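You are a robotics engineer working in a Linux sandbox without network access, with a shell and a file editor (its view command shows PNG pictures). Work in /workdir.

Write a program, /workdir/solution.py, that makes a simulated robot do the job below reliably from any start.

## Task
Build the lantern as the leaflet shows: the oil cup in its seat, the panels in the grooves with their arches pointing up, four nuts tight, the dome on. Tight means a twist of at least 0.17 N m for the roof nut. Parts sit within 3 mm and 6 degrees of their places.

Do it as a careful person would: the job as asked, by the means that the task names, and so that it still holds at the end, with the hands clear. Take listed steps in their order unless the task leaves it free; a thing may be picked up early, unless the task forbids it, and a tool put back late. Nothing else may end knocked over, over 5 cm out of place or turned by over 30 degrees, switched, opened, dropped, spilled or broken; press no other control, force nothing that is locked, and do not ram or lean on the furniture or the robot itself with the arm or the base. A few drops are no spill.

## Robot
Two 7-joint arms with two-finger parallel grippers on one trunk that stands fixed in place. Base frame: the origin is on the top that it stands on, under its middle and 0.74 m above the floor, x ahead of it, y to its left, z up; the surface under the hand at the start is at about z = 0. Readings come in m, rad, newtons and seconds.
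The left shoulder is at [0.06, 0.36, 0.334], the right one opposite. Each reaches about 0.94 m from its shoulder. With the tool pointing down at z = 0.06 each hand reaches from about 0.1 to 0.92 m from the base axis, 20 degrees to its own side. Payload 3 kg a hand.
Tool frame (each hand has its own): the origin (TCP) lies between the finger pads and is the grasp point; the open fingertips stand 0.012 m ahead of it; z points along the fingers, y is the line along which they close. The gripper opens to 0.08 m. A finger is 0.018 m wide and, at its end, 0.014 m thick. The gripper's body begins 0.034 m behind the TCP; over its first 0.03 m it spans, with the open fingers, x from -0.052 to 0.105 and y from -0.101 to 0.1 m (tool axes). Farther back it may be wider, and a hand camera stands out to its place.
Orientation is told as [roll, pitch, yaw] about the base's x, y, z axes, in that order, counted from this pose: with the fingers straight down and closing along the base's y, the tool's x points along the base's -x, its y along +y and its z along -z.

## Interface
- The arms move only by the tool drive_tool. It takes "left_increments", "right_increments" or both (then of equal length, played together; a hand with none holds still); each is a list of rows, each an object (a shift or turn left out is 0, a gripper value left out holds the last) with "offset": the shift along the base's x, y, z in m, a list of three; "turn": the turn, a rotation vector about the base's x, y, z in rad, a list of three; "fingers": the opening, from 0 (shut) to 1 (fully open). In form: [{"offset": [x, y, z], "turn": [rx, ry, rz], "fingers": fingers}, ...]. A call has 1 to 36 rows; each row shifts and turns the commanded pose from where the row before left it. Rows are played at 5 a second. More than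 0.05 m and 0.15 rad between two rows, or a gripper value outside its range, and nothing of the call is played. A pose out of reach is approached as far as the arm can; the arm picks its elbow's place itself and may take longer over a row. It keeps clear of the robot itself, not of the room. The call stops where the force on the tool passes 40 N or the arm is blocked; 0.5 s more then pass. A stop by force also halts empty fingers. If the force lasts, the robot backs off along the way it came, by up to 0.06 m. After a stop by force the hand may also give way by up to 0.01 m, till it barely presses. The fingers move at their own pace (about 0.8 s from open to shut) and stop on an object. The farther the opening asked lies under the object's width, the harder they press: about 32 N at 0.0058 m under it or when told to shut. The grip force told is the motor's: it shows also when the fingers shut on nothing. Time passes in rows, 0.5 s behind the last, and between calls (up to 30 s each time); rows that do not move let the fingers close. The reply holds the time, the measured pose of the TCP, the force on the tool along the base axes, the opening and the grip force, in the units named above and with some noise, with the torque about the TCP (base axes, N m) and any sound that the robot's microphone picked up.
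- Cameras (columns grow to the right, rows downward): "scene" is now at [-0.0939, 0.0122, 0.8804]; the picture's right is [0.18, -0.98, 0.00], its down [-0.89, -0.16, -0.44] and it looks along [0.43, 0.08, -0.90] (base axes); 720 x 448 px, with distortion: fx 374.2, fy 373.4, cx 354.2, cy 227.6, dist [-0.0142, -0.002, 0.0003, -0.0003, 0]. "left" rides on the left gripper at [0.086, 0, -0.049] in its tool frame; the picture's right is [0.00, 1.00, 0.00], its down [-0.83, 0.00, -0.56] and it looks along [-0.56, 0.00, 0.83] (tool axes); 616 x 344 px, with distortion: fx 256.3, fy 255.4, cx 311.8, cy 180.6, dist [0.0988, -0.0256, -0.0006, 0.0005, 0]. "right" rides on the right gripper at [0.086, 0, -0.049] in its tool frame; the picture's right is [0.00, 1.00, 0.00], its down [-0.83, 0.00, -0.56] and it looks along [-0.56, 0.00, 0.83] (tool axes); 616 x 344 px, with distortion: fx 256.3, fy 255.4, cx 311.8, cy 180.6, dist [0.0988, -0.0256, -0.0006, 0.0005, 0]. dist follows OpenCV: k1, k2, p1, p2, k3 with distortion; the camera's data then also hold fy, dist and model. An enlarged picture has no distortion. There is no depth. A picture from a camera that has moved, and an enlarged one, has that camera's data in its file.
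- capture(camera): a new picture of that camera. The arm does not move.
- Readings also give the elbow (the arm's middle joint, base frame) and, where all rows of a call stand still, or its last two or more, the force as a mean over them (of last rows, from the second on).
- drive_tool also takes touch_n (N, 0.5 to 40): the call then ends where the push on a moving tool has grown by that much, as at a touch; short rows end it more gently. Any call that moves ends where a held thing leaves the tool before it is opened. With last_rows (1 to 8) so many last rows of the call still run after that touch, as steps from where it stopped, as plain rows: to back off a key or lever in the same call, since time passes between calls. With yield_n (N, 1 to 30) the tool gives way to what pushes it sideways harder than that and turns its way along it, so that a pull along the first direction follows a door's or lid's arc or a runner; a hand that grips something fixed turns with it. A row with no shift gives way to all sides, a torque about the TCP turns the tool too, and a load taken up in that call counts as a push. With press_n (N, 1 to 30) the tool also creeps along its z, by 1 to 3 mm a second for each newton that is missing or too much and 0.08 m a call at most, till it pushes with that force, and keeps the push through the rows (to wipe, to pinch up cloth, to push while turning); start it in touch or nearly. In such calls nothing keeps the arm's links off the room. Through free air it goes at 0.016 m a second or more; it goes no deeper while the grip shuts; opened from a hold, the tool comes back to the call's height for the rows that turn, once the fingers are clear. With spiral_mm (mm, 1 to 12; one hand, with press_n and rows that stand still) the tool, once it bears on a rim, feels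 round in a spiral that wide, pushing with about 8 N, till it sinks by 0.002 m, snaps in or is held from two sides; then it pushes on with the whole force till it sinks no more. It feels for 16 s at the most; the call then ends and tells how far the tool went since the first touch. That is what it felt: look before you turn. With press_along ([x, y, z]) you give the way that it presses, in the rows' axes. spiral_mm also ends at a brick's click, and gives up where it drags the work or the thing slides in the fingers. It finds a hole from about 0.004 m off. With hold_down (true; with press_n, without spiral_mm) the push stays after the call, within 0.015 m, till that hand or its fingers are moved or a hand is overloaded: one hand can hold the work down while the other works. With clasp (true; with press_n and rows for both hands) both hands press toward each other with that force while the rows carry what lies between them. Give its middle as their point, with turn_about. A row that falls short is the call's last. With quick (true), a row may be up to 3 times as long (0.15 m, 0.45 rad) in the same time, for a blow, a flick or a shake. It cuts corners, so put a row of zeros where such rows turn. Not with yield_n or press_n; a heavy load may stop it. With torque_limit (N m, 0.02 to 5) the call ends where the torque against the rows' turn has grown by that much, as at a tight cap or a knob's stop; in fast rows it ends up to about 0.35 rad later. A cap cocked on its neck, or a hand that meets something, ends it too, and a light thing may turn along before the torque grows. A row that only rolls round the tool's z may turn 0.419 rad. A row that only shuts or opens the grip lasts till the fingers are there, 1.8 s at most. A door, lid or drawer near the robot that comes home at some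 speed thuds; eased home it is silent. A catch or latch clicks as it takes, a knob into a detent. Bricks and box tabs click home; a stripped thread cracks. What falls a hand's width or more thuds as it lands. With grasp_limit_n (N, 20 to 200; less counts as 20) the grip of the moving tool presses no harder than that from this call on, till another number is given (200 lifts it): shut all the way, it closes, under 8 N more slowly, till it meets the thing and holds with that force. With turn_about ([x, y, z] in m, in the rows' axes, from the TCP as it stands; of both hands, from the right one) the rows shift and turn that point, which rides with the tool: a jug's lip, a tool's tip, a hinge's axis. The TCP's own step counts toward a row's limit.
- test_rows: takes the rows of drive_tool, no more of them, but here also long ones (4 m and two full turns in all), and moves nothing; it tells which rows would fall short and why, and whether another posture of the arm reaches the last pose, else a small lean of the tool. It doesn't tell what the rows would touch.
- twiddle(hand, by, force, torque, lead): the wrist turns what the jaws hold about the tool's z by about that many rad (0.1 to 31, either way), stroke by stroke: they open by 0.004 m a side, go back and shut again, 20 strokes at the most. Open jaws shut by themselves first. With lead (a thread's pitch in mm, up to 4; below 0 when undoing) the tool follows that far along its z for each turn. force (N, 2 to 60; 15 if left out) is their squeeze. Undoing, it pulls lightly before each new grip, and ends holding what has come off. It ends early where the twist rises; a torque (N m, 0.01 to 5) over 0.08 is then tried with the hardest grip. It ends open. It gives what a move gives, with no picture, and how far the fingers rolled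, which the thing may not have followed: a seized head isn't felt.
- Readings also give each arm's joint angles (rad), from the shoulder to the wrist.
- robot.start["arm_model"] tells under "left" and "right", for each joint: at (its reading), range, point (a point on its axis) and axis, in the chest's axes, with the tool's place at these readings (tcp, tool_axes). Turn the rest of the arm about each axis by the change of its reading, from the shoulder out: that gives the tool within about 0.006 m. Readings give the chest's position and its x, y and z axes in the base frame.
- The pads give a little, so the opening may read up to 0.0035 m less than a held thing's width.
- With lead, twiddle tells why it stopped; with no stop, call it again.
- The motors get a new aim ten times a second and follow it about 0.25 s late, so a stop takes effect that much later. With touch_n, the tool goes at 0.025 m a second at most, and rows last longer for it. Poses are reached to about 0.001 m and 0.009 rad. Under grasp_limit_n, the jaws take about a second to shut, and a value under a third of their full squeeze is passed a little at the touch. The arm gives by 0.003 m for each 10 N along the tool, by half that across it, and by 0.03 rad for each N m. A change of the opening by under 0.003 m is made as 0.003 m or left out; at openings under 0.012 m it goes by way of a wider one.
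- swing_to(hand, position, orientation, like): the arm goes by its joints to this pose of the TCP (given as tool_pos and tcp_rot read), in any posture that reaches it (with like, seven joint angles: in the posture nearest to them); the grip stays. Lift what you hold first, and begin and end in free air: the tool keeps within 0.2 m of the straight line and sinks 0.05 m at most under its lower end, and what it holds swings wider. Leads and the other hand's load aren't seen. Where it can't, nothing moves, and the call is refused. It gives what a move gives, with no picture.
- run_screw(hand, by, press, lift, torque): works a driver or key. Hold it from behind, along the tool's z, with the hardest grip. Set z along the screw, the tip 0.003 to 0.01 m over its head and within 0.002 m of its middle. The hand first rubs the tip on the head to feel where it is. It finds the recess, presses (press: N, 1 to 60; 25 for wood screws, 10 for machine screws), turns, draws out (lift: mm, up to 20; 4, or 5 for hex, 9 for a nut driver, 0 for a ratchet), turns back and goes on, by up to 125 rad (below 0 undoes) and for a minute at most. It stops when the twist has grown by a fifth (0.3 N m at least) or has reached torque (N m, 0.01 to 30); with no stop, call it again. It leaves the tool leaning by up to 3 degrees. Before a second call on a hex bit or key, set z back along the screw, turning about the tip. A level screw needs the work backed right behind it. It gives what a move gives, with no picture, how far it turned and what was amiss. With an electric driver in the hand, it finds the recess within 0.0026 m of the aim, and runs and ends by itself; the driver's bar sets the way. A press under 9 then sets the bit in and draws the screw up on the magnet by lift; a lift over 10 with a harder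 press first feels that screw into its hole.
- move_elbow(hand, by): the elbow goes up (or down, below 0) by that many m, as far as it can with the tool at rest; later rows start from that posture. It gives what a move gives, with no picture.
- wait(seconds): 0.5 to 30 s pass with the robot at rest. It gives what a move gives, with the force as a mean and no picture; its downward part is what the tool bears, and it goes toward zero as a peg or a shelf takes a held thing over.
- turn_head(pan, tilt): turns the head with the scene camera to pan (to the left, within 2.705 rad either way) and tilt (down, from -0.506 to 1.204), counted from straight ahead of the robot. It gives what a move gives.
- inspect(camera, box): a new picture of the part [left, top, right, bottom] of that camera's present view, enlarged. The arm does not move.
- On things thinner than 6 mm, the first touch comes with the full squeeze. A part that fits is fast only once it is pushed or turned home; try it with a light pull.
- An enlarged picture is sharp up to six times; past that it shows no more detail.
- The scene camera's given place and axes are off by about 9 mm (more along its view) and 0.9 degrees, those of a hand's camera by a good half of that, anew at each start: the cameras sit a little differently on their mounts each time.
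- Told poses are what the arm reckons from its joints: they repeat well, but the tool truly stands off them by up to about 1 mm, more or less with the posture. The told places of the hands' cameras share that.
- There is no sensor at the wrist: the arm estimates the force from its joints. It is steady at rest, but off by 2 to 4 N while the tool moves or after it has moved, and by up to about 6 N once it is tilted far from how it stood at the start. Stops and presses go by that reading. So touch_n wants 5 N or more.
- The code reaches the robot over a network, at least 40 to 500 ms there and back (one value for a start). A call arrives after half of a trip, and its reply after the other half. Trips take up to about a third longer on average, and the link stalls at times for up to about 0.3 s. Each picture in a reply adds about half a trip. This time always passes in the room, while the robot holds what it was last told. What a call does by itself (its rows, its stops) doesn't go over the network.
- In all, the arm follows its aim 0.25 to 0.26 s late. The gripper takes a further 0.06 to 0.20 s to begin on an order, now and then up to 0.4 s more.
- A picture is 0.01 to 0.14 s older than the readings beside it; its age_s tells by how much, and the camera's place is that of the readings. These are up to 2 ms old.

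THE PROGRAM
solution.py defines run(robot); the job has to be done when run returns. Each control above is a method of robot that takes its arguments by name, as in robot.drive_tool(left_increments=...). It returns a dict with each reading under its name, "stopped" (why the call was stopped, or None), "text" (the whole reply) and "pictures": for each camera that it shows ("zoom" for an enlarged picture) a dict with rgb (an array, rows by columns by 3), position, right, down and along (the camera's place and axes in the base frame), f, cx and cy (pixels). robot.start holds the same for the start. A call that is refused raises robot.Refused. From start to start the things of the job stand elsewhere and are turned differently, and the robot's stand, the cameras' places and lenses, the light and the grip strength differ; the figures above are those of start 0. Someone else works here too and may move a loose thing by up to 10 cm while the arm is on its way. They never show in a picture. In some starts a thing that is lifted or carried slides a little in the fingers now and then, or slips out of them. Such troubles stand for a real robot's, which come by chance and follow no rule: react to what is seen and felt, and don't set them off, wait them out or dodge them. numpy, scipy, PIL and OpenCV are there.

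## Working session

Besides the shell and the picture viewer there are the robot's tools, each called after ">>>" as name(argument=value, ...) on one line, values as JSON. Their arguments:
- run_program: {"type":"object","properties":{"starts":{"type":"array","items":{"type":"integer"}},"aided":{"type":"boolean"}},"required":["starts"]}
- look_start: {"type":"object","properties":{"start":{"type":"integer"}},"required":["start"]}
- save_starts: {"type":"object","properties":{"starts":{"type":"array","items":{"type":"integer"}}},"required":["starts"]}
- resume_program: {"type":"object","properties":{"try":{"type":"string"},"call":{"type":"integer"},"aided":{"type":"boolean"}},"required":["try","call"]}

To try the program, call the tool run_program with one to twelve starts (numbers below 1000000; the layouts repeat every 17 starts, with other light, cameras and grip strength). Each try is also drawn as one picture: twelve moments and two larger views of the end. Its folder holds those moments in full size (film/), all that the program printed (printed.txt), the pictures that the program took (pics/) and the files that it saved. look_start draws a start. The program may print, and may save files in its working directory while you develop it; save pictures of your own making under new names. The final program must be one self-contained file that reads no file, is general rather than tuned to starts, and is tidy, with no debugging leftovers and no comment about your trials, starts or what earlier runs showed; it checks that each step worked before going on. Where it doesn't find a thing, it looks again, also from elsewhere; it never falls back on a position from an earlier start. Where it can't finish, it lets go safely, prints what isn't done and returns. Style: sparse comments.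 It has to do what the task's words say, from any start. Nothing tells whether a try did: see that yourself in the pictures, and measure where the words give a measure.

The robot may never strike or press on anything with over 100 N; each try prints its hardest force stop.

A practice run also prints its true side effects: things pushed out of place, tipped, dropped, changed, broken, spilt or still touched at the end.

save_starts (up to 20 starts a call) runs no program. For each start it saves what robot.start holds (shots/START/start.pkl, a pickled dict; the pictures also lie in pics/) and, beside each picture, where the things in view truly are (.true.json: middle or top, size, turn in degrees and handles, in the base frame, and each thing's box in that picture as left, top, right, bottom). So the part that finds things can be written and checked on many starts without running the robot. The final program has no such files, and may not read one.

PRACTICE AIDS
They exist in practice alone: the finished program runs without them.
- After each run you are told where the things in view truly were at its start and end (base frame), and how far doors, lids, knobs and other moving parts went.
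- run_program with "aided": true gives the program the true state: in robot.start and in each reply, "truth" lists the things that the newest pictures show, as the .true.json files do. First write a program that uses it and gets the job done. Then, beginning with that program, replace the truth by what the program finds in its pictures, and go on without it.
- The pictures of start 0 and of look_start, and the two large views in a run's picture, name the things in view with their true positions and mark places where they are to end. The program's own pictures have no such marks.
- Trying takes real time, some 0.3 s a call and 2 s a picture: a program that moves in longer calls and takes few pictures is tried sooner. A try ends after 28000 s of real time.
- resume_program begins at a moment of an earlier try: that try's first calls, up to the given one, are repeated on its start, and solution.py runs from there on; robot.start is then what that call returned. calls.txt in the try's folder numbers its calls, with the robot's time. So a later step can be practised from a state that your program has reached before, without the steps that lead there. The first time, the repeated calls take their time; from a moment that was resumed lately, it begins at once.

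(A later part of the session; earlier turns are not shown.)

```bash
cd /workdir; ls; ls src dev runs; wc -l src/*; cat mk.sh; cat src/a_*.py
```

```text
__pycache__
dev
held.py
mk.sh
mont.py
pics
pk.py
resume.sh
runs
shots
show.py
slips.py
solution.py
src
src_old1
src_old2
start0
sum.sh
v
v.sh
dev:
core0.py
d1.py
d2.py
debug.py
e1.py
e2.py
e3.py
e4.py
e5.py
e6.py
e7.py
ed.py
f1.py
f2.py
fix2.npy
g1.py
k1.py
k2.py
lib.py
m1.py
m1b.py
m2.py
o1.py
p1.py
p2.py
pads.npy
s1.py
s2.py
s3.py
s4.py
s5.py
s6.py
vis0.py
x1.py
x1a.py
x1b.py
x1c.py
x1rows.pkl
x2.py
x3.py
x4.py
x5.py

runs:
002_start2
003_start2
004_start2
005_start2
006_start1
006_start14
006_start16
006_start6
006_start8
007_start2
008_start2
009_start18
009_start2
009_start31
009_start42
010_start2
010_start23
010_start35
010_start48
011_start5
012_start5
013_start5
014_start5
015_start5
016_start5
017_start5
018_start5
019_start5
020_start5
021_start5
022_start5
023_start21
023_start5
024_start5
024_start9
025_start0
025_start1
025_start14
025_start3
025_start4
025_start6
025_start7
025_start8
026_start7
027_start9
028_start9
029_start9
030_start9

src:
a_math.py
b_shapes.py
c_vision.py
d_arm.py
e_cell.py
f_job.py
g_job.py
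   63 src/a_math.py
  175 src/b_shapes.py
  355 src/c_vision.py
  293 src/d_arm.py
  151 src/e_cell.py
  327 src/f_job.py
  237 src/g_job.py
 1601 total
#!/bin/sh
cd /workdir; if [ "$1" = final ]; then cat src/*.py > solution.py; else cat src/*.py dev/debug.py $1 > solution.py; fi; python3 -m py_compile solution.py
"""Builds the lantern: oil cup, posts, panels, roof, nuts, dome.

Poses are 4 x 4 matrices in the base frame. Parts are found and measured by fitting their
shapes to the hand cameras' pictures; arm, grasp and posture are chosen with a collision model.
"""
from collections import namedtuple

import cv2
import numpy as np
from numpy.linalg import inv, norm
from scipy.ndimage import map_coordinates
from scipy.spatial import ConvexHull
from scipy.spatial.transform import Rotation

MM = 0.001
DEG = np.pi / 180
SAME = np.eye(4)
FINGERS_DOWN = np.diag([-1., 1., -1., 1.])
RANDOM = np.random.default_rng(0)


class Trouble(Exception):
    """A step did not go as it should."""


def shift(x=0., y=0., z=0.):
    pose = np.eye(4)
    pose[:3, 3] = x, y, z
    return pose


def spin(x=0., y=0., z=0.):
    pose = np.eye(4)
    pose[:3, :3] = Rotation.from_rotvec([x, y, z]).as_matrix()
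    return pose


def frame(position, axes):
    pose = shift(*position)
    pose[:3, :3] = Rotation.from_matrix(np.transpose(axes)).as_matrix()
    return pose


def apply(pose, points):
    return points @ pose[:3, :3].T + pose[:3, 3]


def unit(vectors):
    return vectors / np.maximum(norm(vectors, axis=-1, keepdims=True), 1e-12)


def gap(start, goal):
    """Shift and rotation vector that lead from one pose to another."""
    turn = goal[..., :3, :3] @ np.swapaxes(start[..., :3, :3], -1, -2)
    return goal[..., :3, 3] - start[..., :3, 3], Rotation.from_matrix(turn).as_rotvec()


def heading(vector):
    return np.arctan2(vector[1], vector[0])


def turns(count):
    return [spin(z=2 * np.pi * k / count) for k in range(count)]
```

```bash
cd /workdir; cat src/b_shapes.py
```

```text
# ---------------------------------------------------------------- shapes (given in mm)

def circle(count=24):
    angle = np.arange(count) * 2 * np.pi / count
    return np.c_[np.cos(angle), np.sin(angle)] * 2 / (1 + np.cos(np.pi / count))


def oblong(x=1., y=1., corner=0.):
    """Outline with these half widths and rounded corners."""
    steps = np.linspace(0, np.pi / 2, 5) if corner else np.zeros(1)
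    signs = (1, 1), (-1, 1), (-1, -1), (1, -1)
    return np.array([(sx * (x - corner) + corner * np.cos(a), sy * (y - corner) + corner * np.sin(a))
                     for k, (sx, sy) in enumerate(signs) for a in steps + k * np.pi / 2])


def slab(outline, low, high, place=SAME):
    return outline, [(0, low), (1, low), (1, high), (0, high)], place


def pit(outline, size, top, depth, x, y):
    return outline, [(1.2 * size, top), (size, top), (size, top - depth)], shift(x * MM, y * MM)


class Shape:
    """Edges and convex pieces of lofts: outlines scaled along a profile of (scale, z)."""

    def __init__(self, *lofts, bulk=()):
        edges, self.pieces = [], []
        for outline, profile, place in lofts:
            rings = apply(place, MM * np.array([np.c_[outline * s, [z] * len(outline)] for s, z in profile]))
            ahead = np.roll(rings, -1, 1)
            faces = unit(np.cross((ahead - rings)[1:] + (ahead - rings)[:-1], np.diff(rings, axis=0)))
            edges.append(np.stack([rings[1:-1], ahead[1:-1], faces[:-1], faces[1:]], 2))
            edges.append(np.stack([rings[:-1], rings[1:], faces, np.roll(faces, 1, 1)], 2))
            self.pieces += [np.vstack(rings[k:k + 2]) for k in range(len(profile) - 1)
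                            if profile[k + 1][1] > profile[k][1]]
        self.edges = np.vstack([part.reshape(-1, 4, 3) for part in edges])
        self.sharp = np.sum(self.edges[:, 2] * self.edges[:, 3], 1) < np.cos(33 * DEG)
        self.planes = [np.unique(ConvexHull(piece).equations.round(6), axis=0) for piece in self.pieces]
        self.points = np.vstack(self.pieces)
        # Rounded boxes for collision checks: half widths, corner radius, bottom, top.
        self.bulk = MM * np.array(bulk, float).reshape(-1, 5)


CORNERS = [(-41, -41), (41, -41), (41, 41), (-41, 41)]
GROOVED = np.array([(-7, -7), (7, -7), (7, -1.8), (3.3, -1.8), (3.3, 1.8), (7, 1.8), (7, 7), (1.8, 7),
                    (1.8, 3.3), (-1.8, 3.3), (-1.8, 7), (-7, 7)])
PANE = np.array([(-35, 0), (35, 0), (37, 4), (37, 91), (-37, 91), (-37, 4)])
DIAMOND = np.array([(4, 0), (0, 4), (-4, 0), (0, -4)])
FOOT = oblong(), [(0, 0), (2.85, 0), (4.35, 1.5), (4.35, 11)], SAME
STUD = circle(16), [(3, 103), (3, 114), (2, 115), (0, 115)], SAME
SHAPES = {
    'base': Shape(slab(oblong(55, 55, 6.4), 0, 13),
                  (circle(), [(14.7, 13), (14.7, 18), (12.4, 18), (12.4, 13)], SAME),
                  *[pit(oblong(), 4.75, 13, 10, *corner) for corner in CORNERS],
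                  bulk=[(55, 55, 7, 0, 13), (15, 15, 15, 0, 18)]),
    'cup': Shape((circle(), [(0, 0), (8.5, 0), (10.9, 1.6), (10.9, 7.2), (18.7, 13.9), (20, 26.4), (17.7, 26.4),
                             (17, 15)], SAME), bulk=[(20, 20, 20, 0, 30)]),
    'post': Shape(FOOT, slab(GROOVED, 11, 103), STUD, bulk=[(7, 7, 0, 0, 103), (3, 3, 3, 0, 115)]),
    'post ends': Shape(FOOT, STUD),
    'piercings': Shape(*[(DIAMOND, [(1.2, 1.2), (1, 1.2), (1, -1.2), (1.2, -1.2)],
                          shift(6.06 * MM * column, 0, (80 - 8.37 * row) * MM) @ spin(x=90 * DEG))
                         for row in range(6, 9) for column in (-4, -3, -2, 2, 3, 4) if (row + column) % 2 == 0],
                       slab(PANE, -1.2, 1.2, spin(x=90 * DEG))),
    'panel': Shape(slab(PANE, -1.2, 1.2, spin(x=90 * DEG)), bulk=[(37, 2, 0, 0, 91)]),
    'roof': Shape(slab(oblong(55, 55, 6.4), 0, 3.2),
                  (circle(32), [(33, 3.2), (27, 9.2), (27, 17.7), (24.8, 17.7), (24.8, 9)], SAME),
                  *[pit(circle(12), 3.85, 3.2, 3, *corner) for corner in CORNERS],
                  bulk=[(55, 55, 7, 0, 3), (27, 27, 27, 0, 18)]),
    'nut': Shape((circle(), [(0, 0), (8.6, 0), (8.6, 3), (12.3, 5), (12.2, 17), (4.7, 25), (4.7, 28),
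                             (0.5, 34), (0, 34)], SAME), bulk=[(12.5, 12.5, 12.5, 0, 33.5)]),
    'dome': Shape((circle(), [(0, 0), (23, 0), (23, 7), (27.3, 7), (27.3, 9), (25, 10.5), (27.9, 18), (28.6, 23),
                              (27.6, 28.5), (20.8, 40), (17.4, 44), (5, 52.5), (5, 54), (7.5, 57), (7.5, 66), (2, 70),
                              (0.6, 78), (0, 78)], SAME),
                  bulk=[(28.5, 28.5, 28.5, 0, 45), (8, 8, 8, 0, 78)]),
    'post rack': Shape(slab(oblong(100, 25), 0, 17), bulk=[(100, 25, 0, 0, 17)]),
    'panel rack': Shape(slab(oblong(50, 75), 0, 22), bulk=[(50, 75, 0, 0, 22)]),
    'leaflet': Shape(slab(np.array([(0, 0), (193, 0), (96.5, 265)]), 0, 420, spin(x=90 * DEG))),
    'finger': Shape(slab(oblong(9.5, 7.5), -8, 12, shift(y=7 * MM)), slab(oblong(11, 11), -36, -8, shift(y=17 * MM))),
}
RACKED = {'post rack': ('post', [shift(x * MM, 0, 6 * MM) for x in (-78, -26, 26, 78)]),
          'panel rack': ('panel', [shift(0, y * MM, 6 * MM) for y in (-60, -20, 20, 60)])}
# Where the parts belong in the base's frame.
PLACES = {'cup': [shift(z=13 * MM) @ yaw for yaw in turns(24)],
          'post': [side @ shift(-41 * MM, -41 * MM, 2 * MM) for side in turns(4)],
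          'panel': [side @ shift(0, -41 * MM, 13 * MM) @ flip for side in turns(4) for flip in turns(2)],
          'roof': [shift(z=105 * MM) @ yaw for yaw in turns(4)],
          'nut': [side @ shift(-41 * MM, -41 * MM, 108 * MM) @ yaw for side in turns(4) for yaw in turns(24)],
          'dome': [shift(z=116 * MM) @ yaw for yaw in turns(24)]}
GROOVE_TOPS = MM * np.array([(5, 0, 103), (0, 5, 103)])
LANTERN = 0.055, 0.055, 0, 0, 0.145
ROUND = 'cup', 'nut', 'dome'


def grounded(kind, pose):
    """The same attitude of a part, standing on the table over the origin."""
    points = apply(pose, SHAPES[kind].points)
    return shift(*-(points.min(0) + points.max(0))[:2] / 2, -points[:, 2].min()) @ pose


LYING = {kind: grounded(kind, spin(y=tilt * DEG) @ spin(z=roll * DEG)) for kind, tilt, roll in (
    ('cup', 84, 0), ('post', 90, 0), ('panel', 90, 90), ('nut', 93, 0), ('dome', 100, 0))}
# The turns about its axis after which a part is taken for the same.
SPINS = {'post': turns(4), 'panel': turns(2), 'roof': turns(4), **dict.fromkeys(ROUND, turns(24))}
# What tells a part's head from its foot, and the turns that leave the rest of it much the same.
MARKS = {'post': ('post ends', [shift(z=0.057) @ spin(y=angle) @ shift(z=-0.057) for angle in (0, np.pi)]),
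         'panel': ('piercings', [shift(z=0.0455) @ spin(y=angle) @ shift(z=-0.0455) for angle in (0, np.pi)])}
# Edges of a pad of the open hand in the tool frame; they tell how the camera sits on its mount.
PAD_EDGES = MM * np.array([
    (7.8, 49.5, 11.6, 7.5, 41.1, 11.7), (9.8, 49.1, 8, 9.7, 49.2, -3),
    (9.2, 47.6, -5.5, -1.8, 47.7, -5.5), (-2.5, 40, 12.8, -6.3, 39.9, 11.7),
    (-7.5, 39.9, 9.6, -8.1, 40, 6.2), (-7.7, 39.8, 0.6, -7.7, 39.9, -4.4),
    (-7.6, 47.5, -5.1, -7.5, 42, -5)]).reshape(-1, 2, 3)


class Thing:
    """A part. Its place is relative to what holds it: a rack, the base, an arm, or nothing."""

    def __init__(self, kind, place=SAME, holder=None):
        self.kind, self.shape, self.load, self.holder = kind, SHAPES[kind], [], None
        self.attach(holder, place)
        if kind in RACKED:
            content, slots = RACKED[kind]
            for slot in slots:
                Thing(content, slot, self)

    @property
    def pose(self):
        return self.place if self.holder is None else self.holder.pose @ self.place

    def attach(self, holder, place):
        if self.holder is not None:
            self.holder.load.remove(self)
        if holder is not None:
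            holder.load.append(self)
        self.holder, self.place = holder, place

    def move(self, pose):
        self.place = pose if self.holder is None else inv(self.holder.pose) @ pose

    def family(self):
        return [self] + [member for thing in self.load for member in thing.family()]


def upright(thing):
    return thing.pose[2, 2] > 0.95


def cloud(things):
    return np.vstack([apply(thing.pose, thing.shape.points) for thing in things])


def box_gaps(points, pose, box):
    """How far points lie beside and over or under a rounded box."""
    (x, y, corner, low, high), local = box, apply(inv(pose), points)
    side = norm(np.maximum(np.abs(local[..., :2]) - [x - corner, y - corner], 0), axis=-1) - corner
    return np.maximum(side, 0), np.maximum(np.maximum(low - local[..., 2], local[..., 2] - high), 0)


def distance(points, boxes):
    nearest = np.full(points.shape[:-1], np.inf)
    for pose, box in boxes:
        nearest = np.minimum(nearest, np.hypot(*box_gaps(points, pose, box)))
    return nearest


def height(points, boxes):
    """Height of the table, or of the upright boxes, at these places."""
    tops = np.zeros(points.shape[:-1])
    for pose, box in boxes:
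        if pose[2, 2] > 0.95:
            tops = np.maximum(tops, (box_gaps(points, pose, box)[0] == 0) * (pose[2, 3] + box[4]))
    return tops
```

```bash
cd /workdir; cat src/c_vision.py
```

```text
# ---------------------------------------------------------------- vision

def blur(image, sigma):
    return cv2.GaussianBlur(image, (0, 0), sigma)


def grow(mask, pixels):
    size = 2 * int(abs(pixels)) + 1
    disc = cv2.getStructuringElement(cv2.MORPH_ELLIPSE, (size, size))
    return (cv2.dilate if pixels > 0 else cv2.erode)(mask.astype(np.uint8), disc) > 0


class View:
    """An enlarged (and so undistorted) picture with the pose of its camera."""

    def __init__(self, picture, mount=SAME):
        self.pose = frame(picture['position'], [picture[axis] for axis in ('right', 'down', 'along')]) @ mount
        self.focal = picture['f']
        self.centre = np.array([picture['cx'], picture['cy']]) - 0.5
        self.size = np.array(picture['rgb'].shape[1::-1])
        self.rgb = picture['rgb'].astype(np.float32)
        self.image = np.sqrt(blur(self.rgb, 0.8) + 8)
        self.fingers, self.wood, self.grains = [], np.zeros(2), {}

    def project(self, points):
        local = (points - self.pose[:3, 3]) @ self.pose[:3, :3]
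        return local[..., :2] / np.maximum(local[..., 2:], 0.01) * self.focal + self.centre

    def ground(self, pixels, z=0.):
        rays = np.insert((pixels - self.centre) / self.focal, 2, 1, -1) @ self.pose[:3, :3].T
        return self.pose[:3, 3] + rays * (z - self.pose[2, 3]) / np.minimum(rays[..., 2:], -1e-3)

    def shows(self, pixels, border=4):
        return np.all((pixels > border) & (pixels < self.size - 1 - border), -1)

    def scale(self, point):
        """Pixels to the metre at that point."""
        return self.focal / max((point - self.pose[:3, 3]) @ self.pose[:3, 2], 0.01)

    def outline(self, things, scale=1., pad=0):
        """Mask of what the things cover."""
        mask = np.zeros(np.round(self.size[::-1] * scale).astype(int) + 2 * pad, np.uint8)
        for thing in things:
            pose = thing.pose
            for piece in thing.shape.pieces:
                pixels = (np.clip(self.project(apply(pose, piece)), -5000, 5000) + 0.5) * scale - 0.5 + pad
                cv2.fillConvexPoly(mask, cv2.convexHull((8 * pixels).astype(np.int32)), 1, shift=3)
        return mask > 0

    def tints(self):
        level = np.log(blur(self.rgb, 1.) + 10)
        return level[..., :2] - level[..., 1:]

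    def masks(self):
        """Where the picture shows brass or pale wood, and where the dark table."""
        red, yellow = np.moveaxis(self.tints() - self.wood, 2, 0)
        brass = yellow - 0.8 * red > 0.13
        brass &= yellow > 0
        glint = self.rgb.min(2) > 200
        brass |= glint & grow(brass, 6)
        return brass, ~brass & (red > -0.13)

    def grain(self, sigma):
        """Direction of the picture's edges as cosine and sine of twice the angle."""
        if not self.grains:
            dx, dy = (cv2.Sobel(self.image, -1, *order, scale=1 / 8) for order in ((1, 0), (0, 1)))
            xx, yy, xy = (dx * dx).mean(2), (dy * dy).mean(2), (dx * dy).mean(2)
            self.grains[0] = np.dstack([xx - yy, 2 * xy]) / (xx + yy + 0.04)[..., None]
        if sigma not in self.grains:
            self.grains[sigma] = blur(self.grains[0], sigma)
        return self.grains[sigma]

    def hidden(self, points, things):
        eye, hidden = self.pose[:3, 3], np.zeros(len(points), bool)
        for thing in things + self.fingers:
            back = inv(thing.pose)
            start, rays = apply(back, eye), (points - eye) @ back[:3, :3].T
            for planes in thing.shape.planes:
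                slope = rays @ planes[:, :3].T
                cut = -(planes[:, :3] @ start + planes[:, 3] + 0.15 * MM) / np.where(slope == 0, 1e-12, slope)
                hidden |= np.where(slope < 0, cut, 0).max(1) < np.where(slope >= 0, cut, 1).min(1)
        return hidden

    def contour(self, things, others=(), count=500):
        """Points on the visible edges of the things, and the edges' directions."""
        ends = []
        for thing in things:
            pose, edges = thing.pose, thing.shape.edges
            sight = apply(inv(pose), self.pose[:3, 3]) - edges[:, 0]
            front = np.einsum('ekd,ed->ek', edges[:, 2:], sight) > 0
            ends.append(apply(pose, edges[np.where(thing.shape.sharp, front.any(1), front.sum(1) == 1), :2]))
        points, ways = self.dots(np.vstack(ends), 4 * count)
        seen = np.flatnonzero(~self.hidden(points, list(things) + list(others)))
        seen = seen[::len(seen) // count + 1]
        return points[seen], ways[seen]

    def dots(self, ends, count):
        reach = np.cumsum(norm(np.diff(self.project(ends), axis=1)[:, 0], axis=1).clip(1e-6, 2000))
        index, part = np.divmod(np.interp(np.arange(1, reach[-1], 2.5), np.r_[0, reach], np.arange(len(ends) + 1)), 1)
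        start, end = ends[index.astype(int)].swapaxes(0, 1)
        points = start + part[:, None] * (end - start)
        keep = np.flatnonzero(self.shows(self.project(points)))
        keep = keep[::len(keep) // count + 1]
        return points[keep], unit(end - start)[keep]

    def motion(self, points, ways, axes, spread):
        """Pixels, edge normals and how the pixels move with each of the six freedoms."""
        pixels, local = self.project(points), apply(inv(axes), points)
        moves = [np.tile(axis, (len(points), 1)) for axis in np.eye(3)] + [np.cross(axis, local) for axis in np.eye(3)]
        rates = [(self.project(points + 1e-5 * move @ axes[:3, :3].T) - pixels) * 1e5 for move in moves]
        normals = unit(self.project(points + 1e-5 * ways) - pixels) @ [[0, -1], [1, 0]]
        return pixels, normals, np.stack(rates, 2) * spread

    def search(self, pixels, normals, rates):
        """The move within the spread that lays most of the contour on edges of its direction."""
        pixels, normals, rates = (part[::len(pixels) // 200 + 1] for part in (pixels, normals, rates))
        twice = np.c_[normals[:, 0] ** 2 - normals[:, 1] ** 2, 2 * normals.prod(1)].astype(np.float32)
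        span = np.sqrt(np.mean(np.einsum('nd,ndk->nk', normals, rates) ** 2, 0)) + 1e-9
        moves = np.vstack([np.zeros(6), RANDOM.uniform(-1, 1, (2500, 6))])
        for sigma in (6, 3, 1.5, 1):
            if sigma > 1 and sigma > span.max() / 4:
                continue
            for _ in range(2):
                spots = (pixels + (moves @ rates.reshape(-1, 6).T).reshape(len(moves), -1, 2)).astype(np.float32)
                score = np.einsum('mnd,nd->m', cv2.remap(self.grain(sigma), spots, None, cv2.INTER_LINEAR), twice)
                best = moves[np.argsort(-score * (1 - 0.02 * np.sum(moves ** 2, 1)))[:40]]
                jitter = RANDOM.normal(size=(800, 6)) * np.minimum(0.7 * sigma / span, 0.3)
                moves = np.vstack([best, np.clip(np.tile(best, (20, 1)) + jitter, -1, 1)])
        return moves[0]

    def snap(self, pixels, normals, window):
        """Distance along each normal to the picture's edge, and that edge's weight."""
        steps = np.arange(-window - 1, window + 1.1, 0.5)
        line = pixels[:, None] + steps[:, None] * normals[:, None]
        side = (normals @ [[0, 1], [-1, 0]])[:, None]
        values = sum(cv2.remap(self.image, (line + k * side).astype(np.float32), None, cv2.INTER_LINEAR,
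                               borderMode=cv2.BORDER_REPLICATE) for k in (-1.5, 0, 1.5)) / 3
        slope = np.sqrt(np.mean((values[:, 2:] - values[:, :-2]) ** 2, 2))
        before, here, after = slope[:, :-2], slope[:, 1:-1], slope[:, 2:]
        peaks = here * ((here >= before) & (here >= after))
        at = np.arange(len(pixels)), np.argmax(peaks * np.exp(-(steps[2:-2] / window) ** 2), 1)
        fine = (before - after)[at] / np.minimum((before + after - 2 * here)[at], -1e-6)
        return steps[2:-2][at[1]] + 0.25 * np.clip(fine, -1, 1), peaks[at] ** 2 / (peaks[at] ** 2 + 0.02)

    def align(self, points, ways, axes, spread, search=True):
        """The move that lays a contour on the picture, and the share of it that finds an edge.

        The spread bounds the shifts along and the turns about the given axes.
        """
        if len(points) < 30:
            return SAME, 0.
        state = self.search(*self.motion(points, ways, axes, spread)) if search else np.zeros(6)
        grain = max(1., 0.15 * MM * self.scale(points.mean(0)))
        for window in (3, 3, 2, 2, 2, 0):
            move = axes @ shift(*(state * spread)[:3]) @ spin(*(state * spread)[3:]) @ inv(axes)
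            if window:
                pixels, normals, rates = self.motion(apply(move, points), ways @ move[:3, :3].T, axes, spread)
                error, weight = self.snap(pixels, normals, window * grain)
                weight = weight * self.shows(pixels) * np.exp(-(error / (0.7 * window * grain)) ** 2)
                rows = np.einsum('nd,ndk->nk', normals, rates)
                prior = 20 * grain ** 2
                state = state + np.linalg.solve(rows.T * weight @ rows + prior * np.eye(6),
                                                rows.T @ (weight * error) - prior * state)
        return move, float(weight.mean())

    def fit(self, thing, axes, spread, others=(), whole=True):
        """Moves the thing to where the picture shows it; tells how well it fits there."""
        things = thing.family() if whole else [thing]
        others = [other for other in others if other not in things]
        for search in (True, False):
            move, support = self.align(*self.contour(things, others), axes, np.array(spread), search)
            thing.move(move @ thing.pose)
            axes = move @ axes
        return support

    def evidence(self, known):
        """1 where the picture shows a part that is not a known one, -1 where the table, else 0."""
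        brass, table = self.masks()
        margin = 2 + 0.003 * self.scale(self.ground(self.size / 2))
        return (brass & ~grow(self.outline(known), margin)) - table.astype(np.float32) * ~self.outline(self.fingers)

    def blobs(self, known):
        """Bounds, middle and size in square metres of the unexplained things on the table."""
        evidence = self.evidence(known)
        count, labels, stats, middles = cv2.connectedComponentsWithStats(grow(evidence > 0, 1).astype(np.uint8))
        for label in 1 + np.argsort(-stats[1:, 4]):
            area = stats[label, 4] / self.scale(self.ground(middles[label], 0.015)) ** 2
            around = grow(labels == label, 6) & ~grow(labels == label, 2) if area > 2e-4 else None
            if around is not None and np.mean(evidence[around] < 0) > 0.35:
                yield np.array([stats[label, :2], stats[label, :2] + stats[label, 2:4]]), middles[label], area

    def match(self, thing, middle, evidence, scale, pad):
        """Slides a thing over the table to where its outline covers the most of a blob."""
        centre = cloud(thing.family()).mean(0)
        for _ in range(2):
            step = self.ground(middle, centre[2]) - centre
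            thing.move(shift(*step) @ thing.pose)
            centre = centre + step
            mask = self.outline(thing.family(), scale, pad)
            left, top, width, height = cv2.boundingRect(grow(mask, 3).astype(np.uint8))
            if not mask.any():
                return -np.inf
            stencil = (1.5 * mask - 0.5 * grow(mask, 3))[top:top + height, left:left + width]
            score = cv2.matchTemplate(evidence, stencil.astype(np.float32), cv2.TM_CCORR)
            rows, columns = np.indices(score.shape)
            score[np.hypot(rows - top, columns - left) > 40] = -np.inf
            _, best, _, (column, row) = cv2.minMaxLoc(score)
            middle = middle + np.array([column - left, row - top]) / scale
        thing.move(shift(*(self.ground(middle, centre[2]) - centre)) @ thing.pose)
        return best

    def identify(self, middle, wanted, known):
        """Which of the wanted things a blob shows best, and its pose; None if it shows none."""
        evidence, pad = self.evidence(known), 40
        scale = min(1., 550 / self.scale(self.ground(middle, 0.015)))
        small = np.pad(cv2.resize(evidence, None, fx=scale, fy=scale, interpolation=cv2.INTER_AREA), pad)
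        found = []
        for thing in {thing.kind: thing for thing in wanted}.values():
            before = thing.pose
            for rest in [SAME] * (thing.kind not in MARKS) + [LYING['nut']] * (thing.kind == 'nut'):
                tried, period = [], 360 if thing.load or rest is not SAME else 90 * (thing.kind not in ROUND)
                for yaw in np.arange(0, period or 1, 15):
                    thing.move(spin(z=yaw * DEG) @ rest)
                    tried.append((self.match(thing, middle, small, scale, pad), thing.pose))
                for _, pose in sorted(tried, key=lambda pair: -pair[0])[:2]:
                    thing.move(pose)
                    if evidence[self.outline(thing.family())].sum() > 0.4 * self.outline(thing.family()).sum():
                        axes = shift(*cloud([thing]).mean(0))
                        support = self.fit(thing, axes, [0.008, 0.008, 0, 0, 0, 0.25 * bool(period)], known)
                        mask = self.outline(thing.family())
                        around = evidence[grow(mask, 5 / scale) & ~grow(mask, 2 / scale)]
                        merit = support * evidence[mask].mean() * np.mean(around <= 0)
                        found.append((merit * np.sqrt(mask.sum()) * (merit > 0.33), thing, thing.pose, merit, support))
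            thing.move(before)
        self.found = found
        best = max(found, key=lambda entry: entry[0], default=(0,))
        return best[1:3] if best[0] > 0 else None


class Search:
    """Finds a fallen part, however it lies, in several views of one place."""

    def __init__(self, views, thing, known):
        self.views, self.thing, self.known, self.maps = views, thing, known, []
        shape = thing.shape
        lengths = norm(shape.edges[:, 1] - shape.edges[:, 0], axis=1)
        count = 200 if thing.kind in ROUND else 70
        index, part = np.divmod(np.interp(np.linspace(0, lengths.sum(), count + 2)[1:-1],
                                          np.r_[0, np.cumsum(lengths)], np.arange(len(lengths) + 1)), 1)
        edges, self.sharp = shape.edges[index.astype(int)], shape.sharp[index.astype(int)]
        self.middle = (shape.points.min(0) + shape.points.max(0)) / 2
        self.points = (edges[:, 0] + part[:, None] * (edges[:, 1] - edges[:, 0]) - self.middle).astype(np.float32)
        self.ways, self.normals = unit(edges[:, 1] - edges[:, 0]).astype(np.float32), edges[:, 2:].astype(np.float32)
        self.body = self.points[::count // 40] * 0.85
        for view in views:
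            pixels = 0.004 * view.scale(view.ground(view.size / 2))
            explained = np.zeros(view.size[::-1], bool)
            explained[tuple(view.project(view.contour(known, count=4000)[0]).round().astype(int).T[::-1])] = True
            explained = grow(explained, 0.3 * pixels + 1) | grow(view.outline(view.fingers), pixels)
            evidence = view.evidence(known)
            solid = grow(grow(evidence > 0, pixels), -pixels)
            self.maps.append((np.dstack([view.grain(0) * ~explained[..., None],
                                         np.where(solid, 1, 2 * np.minimum(evidence, 0))]).astype(np.float32), explained))

    def score(self, axes, middles, sigma):
        """How well edges and body agree with the pictures, blurred by sigma, for many poses."""
        total = 0
        for view, (image, _) in zip(self.views, self.maps):
            pixels = max(1., sigma * view.scale(middles.mean(0)))
            image = blur(image, pixels) * np.float32([0.8 * pixels, 0.8 * pixels, 1])
            turn = (axes.swapaxes(1, 2) @ view.pose[:3, :3]).astype(np.float32)
            place = ((middles - view.pose[:3, 3]) @ view.pose[:3, :3]).astype(np.float32)[:, None]

            def sample(points):
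                local = points @ turn + place
                flat = local[..., :2] / local[..., 2:]
                spots = (flat * view.focal + view.centre).astype(np.float32)
                return flat, cv2.remap(image, spots, None, cv2.INTER_LINEAR)

            flat, values = sample(self.points)
            ways = self.ways @ turn
            dx, dy = np.moveaxis(ways[..., :2] - flat * ways[..., 2:], 2, 0)
            eye = -(place @ turn.swapaxes(1, 2))[:, 0]
            a, b = (eye @ normal.T > np.sum(normal * self.points, 1) for normal in self.normals.swapaxes(0, 1))
            length = np.hypot(dx, dy) + 1e-6
            seen = np.where(self.sharp, a | b, a ^ b) * length
            agree = ((dy * dy - dx * dx) * values[..., 0] - 2 * dx * dy * values[..., 1]) / length ** 2
            total += np.sum(seen * agree.clip(-1, 1), 1) / (seen.sum(1) + 1) + 0.5 * sample(self.body)[1][..., 2].mean(1)
        return total

    def scatter(self, spot, boxes, count):
        """Random ways to lie near the spot, on the table or on other things."""
        rests = np.array([SAME, spin(y=np.pi)] + 4 * [LYING.get(self.thing.kind, SAME)])[:, :3, :3]
        spreads = RANDOM.choice([0, 0.1, 0.3, 1.2], count)[:, None]
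        axes = (Rotation.from_rotvec(RANDOM.uniform(0, 2 * np.pi, (count, 1)) * [0, 0, 1])
                * Rotation.from_rotvec(spreads * RANDOM.normal(size=(count, 3)))).as_matrix() @ RANDOM.choice(rests, count)
        middles = np.c_[spot[:2] + RANDOM.normal(0, 0.05, (count, 2)), np.zeros(count)]
        points = self.points[::len(self.points) // 35] @ axes.swapaxes(1, 2) + middles[:, None]
        rises = height(points, boxes) - points[..., 2]
        lowest = rises[np.arange(count), points[..., 2].argmin(1)]
        middles[:, 2] = np.where(np.arange(count) % 2, lowest, rises.max(1))
        return axes, middles

    def candidates(self, spot, boxes):
        """A few distinct poses that fit the pictures."""
        groups = []
        for _ in range(3):
            axes, middles = self.scatter(spot, boxes, 16000)
            for sigma in MM * np.array([6, 5, 4, 3, 2.5, 2, 1.5, 1.2, 1, 0.8]):
                sunk = np.maximum(-(self.points @ axes[:, 2].T + middles[:, 2]).min(0) - 0.002, 0)
                scores = self.score(axes, middles, sigma) - 100 * sunk
                order = np.argsort(-scores)
                niches = np.c_[middles / 0.012, 2 * np.abs(axes[:, :, 2])].round()[order]
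                best = order[np.sort(np.unique(niches, axis=0, return_index=True)[1])[:int(2e4 * sigma)]]
                best = np.r_[best, order[:20]]
                found = [(scores[k], frame(middles[k], axes[k].T) @ shift(*-self.middle)) for k in best[:4]]
                steps = sigma * RANDOM.normal(size=(30 * len(best), 6)) * RANDOM.uniform(0.2, 1.5, (30 * len(best), 1))
                steps[:len(best)] = 0
                twist = Rotation.from_rotvec(steps[:, 3:] / np.sqrt(np.sum(self.points ** 2, 1)[:, None] - self.points ** 2).max(0))
                axes, middles = np.tile(axes[best], (30, 1, 1)) @ twist.as_matrix(), np.tile(middles[best], (30, 1)) + steps[:, :3]
            groups += found
        return [pose for _, pose in sorted(groups, key=lambda entry: -entry[0])[:8]]

    def merit(self, pose, play):
        """Fits the part within this play of a pose; tells how well the pictures show it there, and the pose."""
        thing, turn = self.thing, play / np.abs(self.points).max()
        thing.move(pose)
        for view in self.views * 2:
            spread = np.array([play] * 3 + [turn] * 2 + [turn * (thing.kind not in ROUND)])
            move, _ = view.align(*view.contour([thing], self.known, 250), thing.pose @ shift(*self.middle), spread, False)
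            thing.move(move @ thing.pose)
        weights, areas = [np.zeros(30)], [np.zeros(30)]
        for view, (image, explained) in zip(self.views, self.maps):
            points, ways = view.contour([thing], self.known, 2000)
            if len(points):
                pixels, normals, _ = view.motion(points, ways, SAME, np.zeros(6))
                error, weight = view.snap(pixels, normals, 2)
                fresh = ~explained[tuple(pixels.round().astype(int).T[::-1])]
                weights.append((weight * np.exp(-(error / 1.5) ** 2))[fresh])
                areas.append(image[..., 2][view.outline([thing])])
        return np.concatenate(weights).mean() + 0.3 * np.concatenate(areas).mean(), thing.pose


def turn_right_way(views, thing, known):
    """Swaps head and foot of a post or panel if its marks say so; tells whether they did."""
    kind, flips = MARKS[thing.kind]
    others, supports = [other for other in known if other is not thing], []
    for flip in flips:
        marks = Thing(kind, thing.pose @ flip)
        supports.append(sum(view.align(*view.contour([marks], others + [thing]), marks.pose,
                                       MM * np.array([0.5, 0.5, 1, 0, 0, 0]))[1] for view in views))
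    thing.move(thing.pose @ flips[np.argmax(supports)])
    return np.argmax(supports) > 0
```

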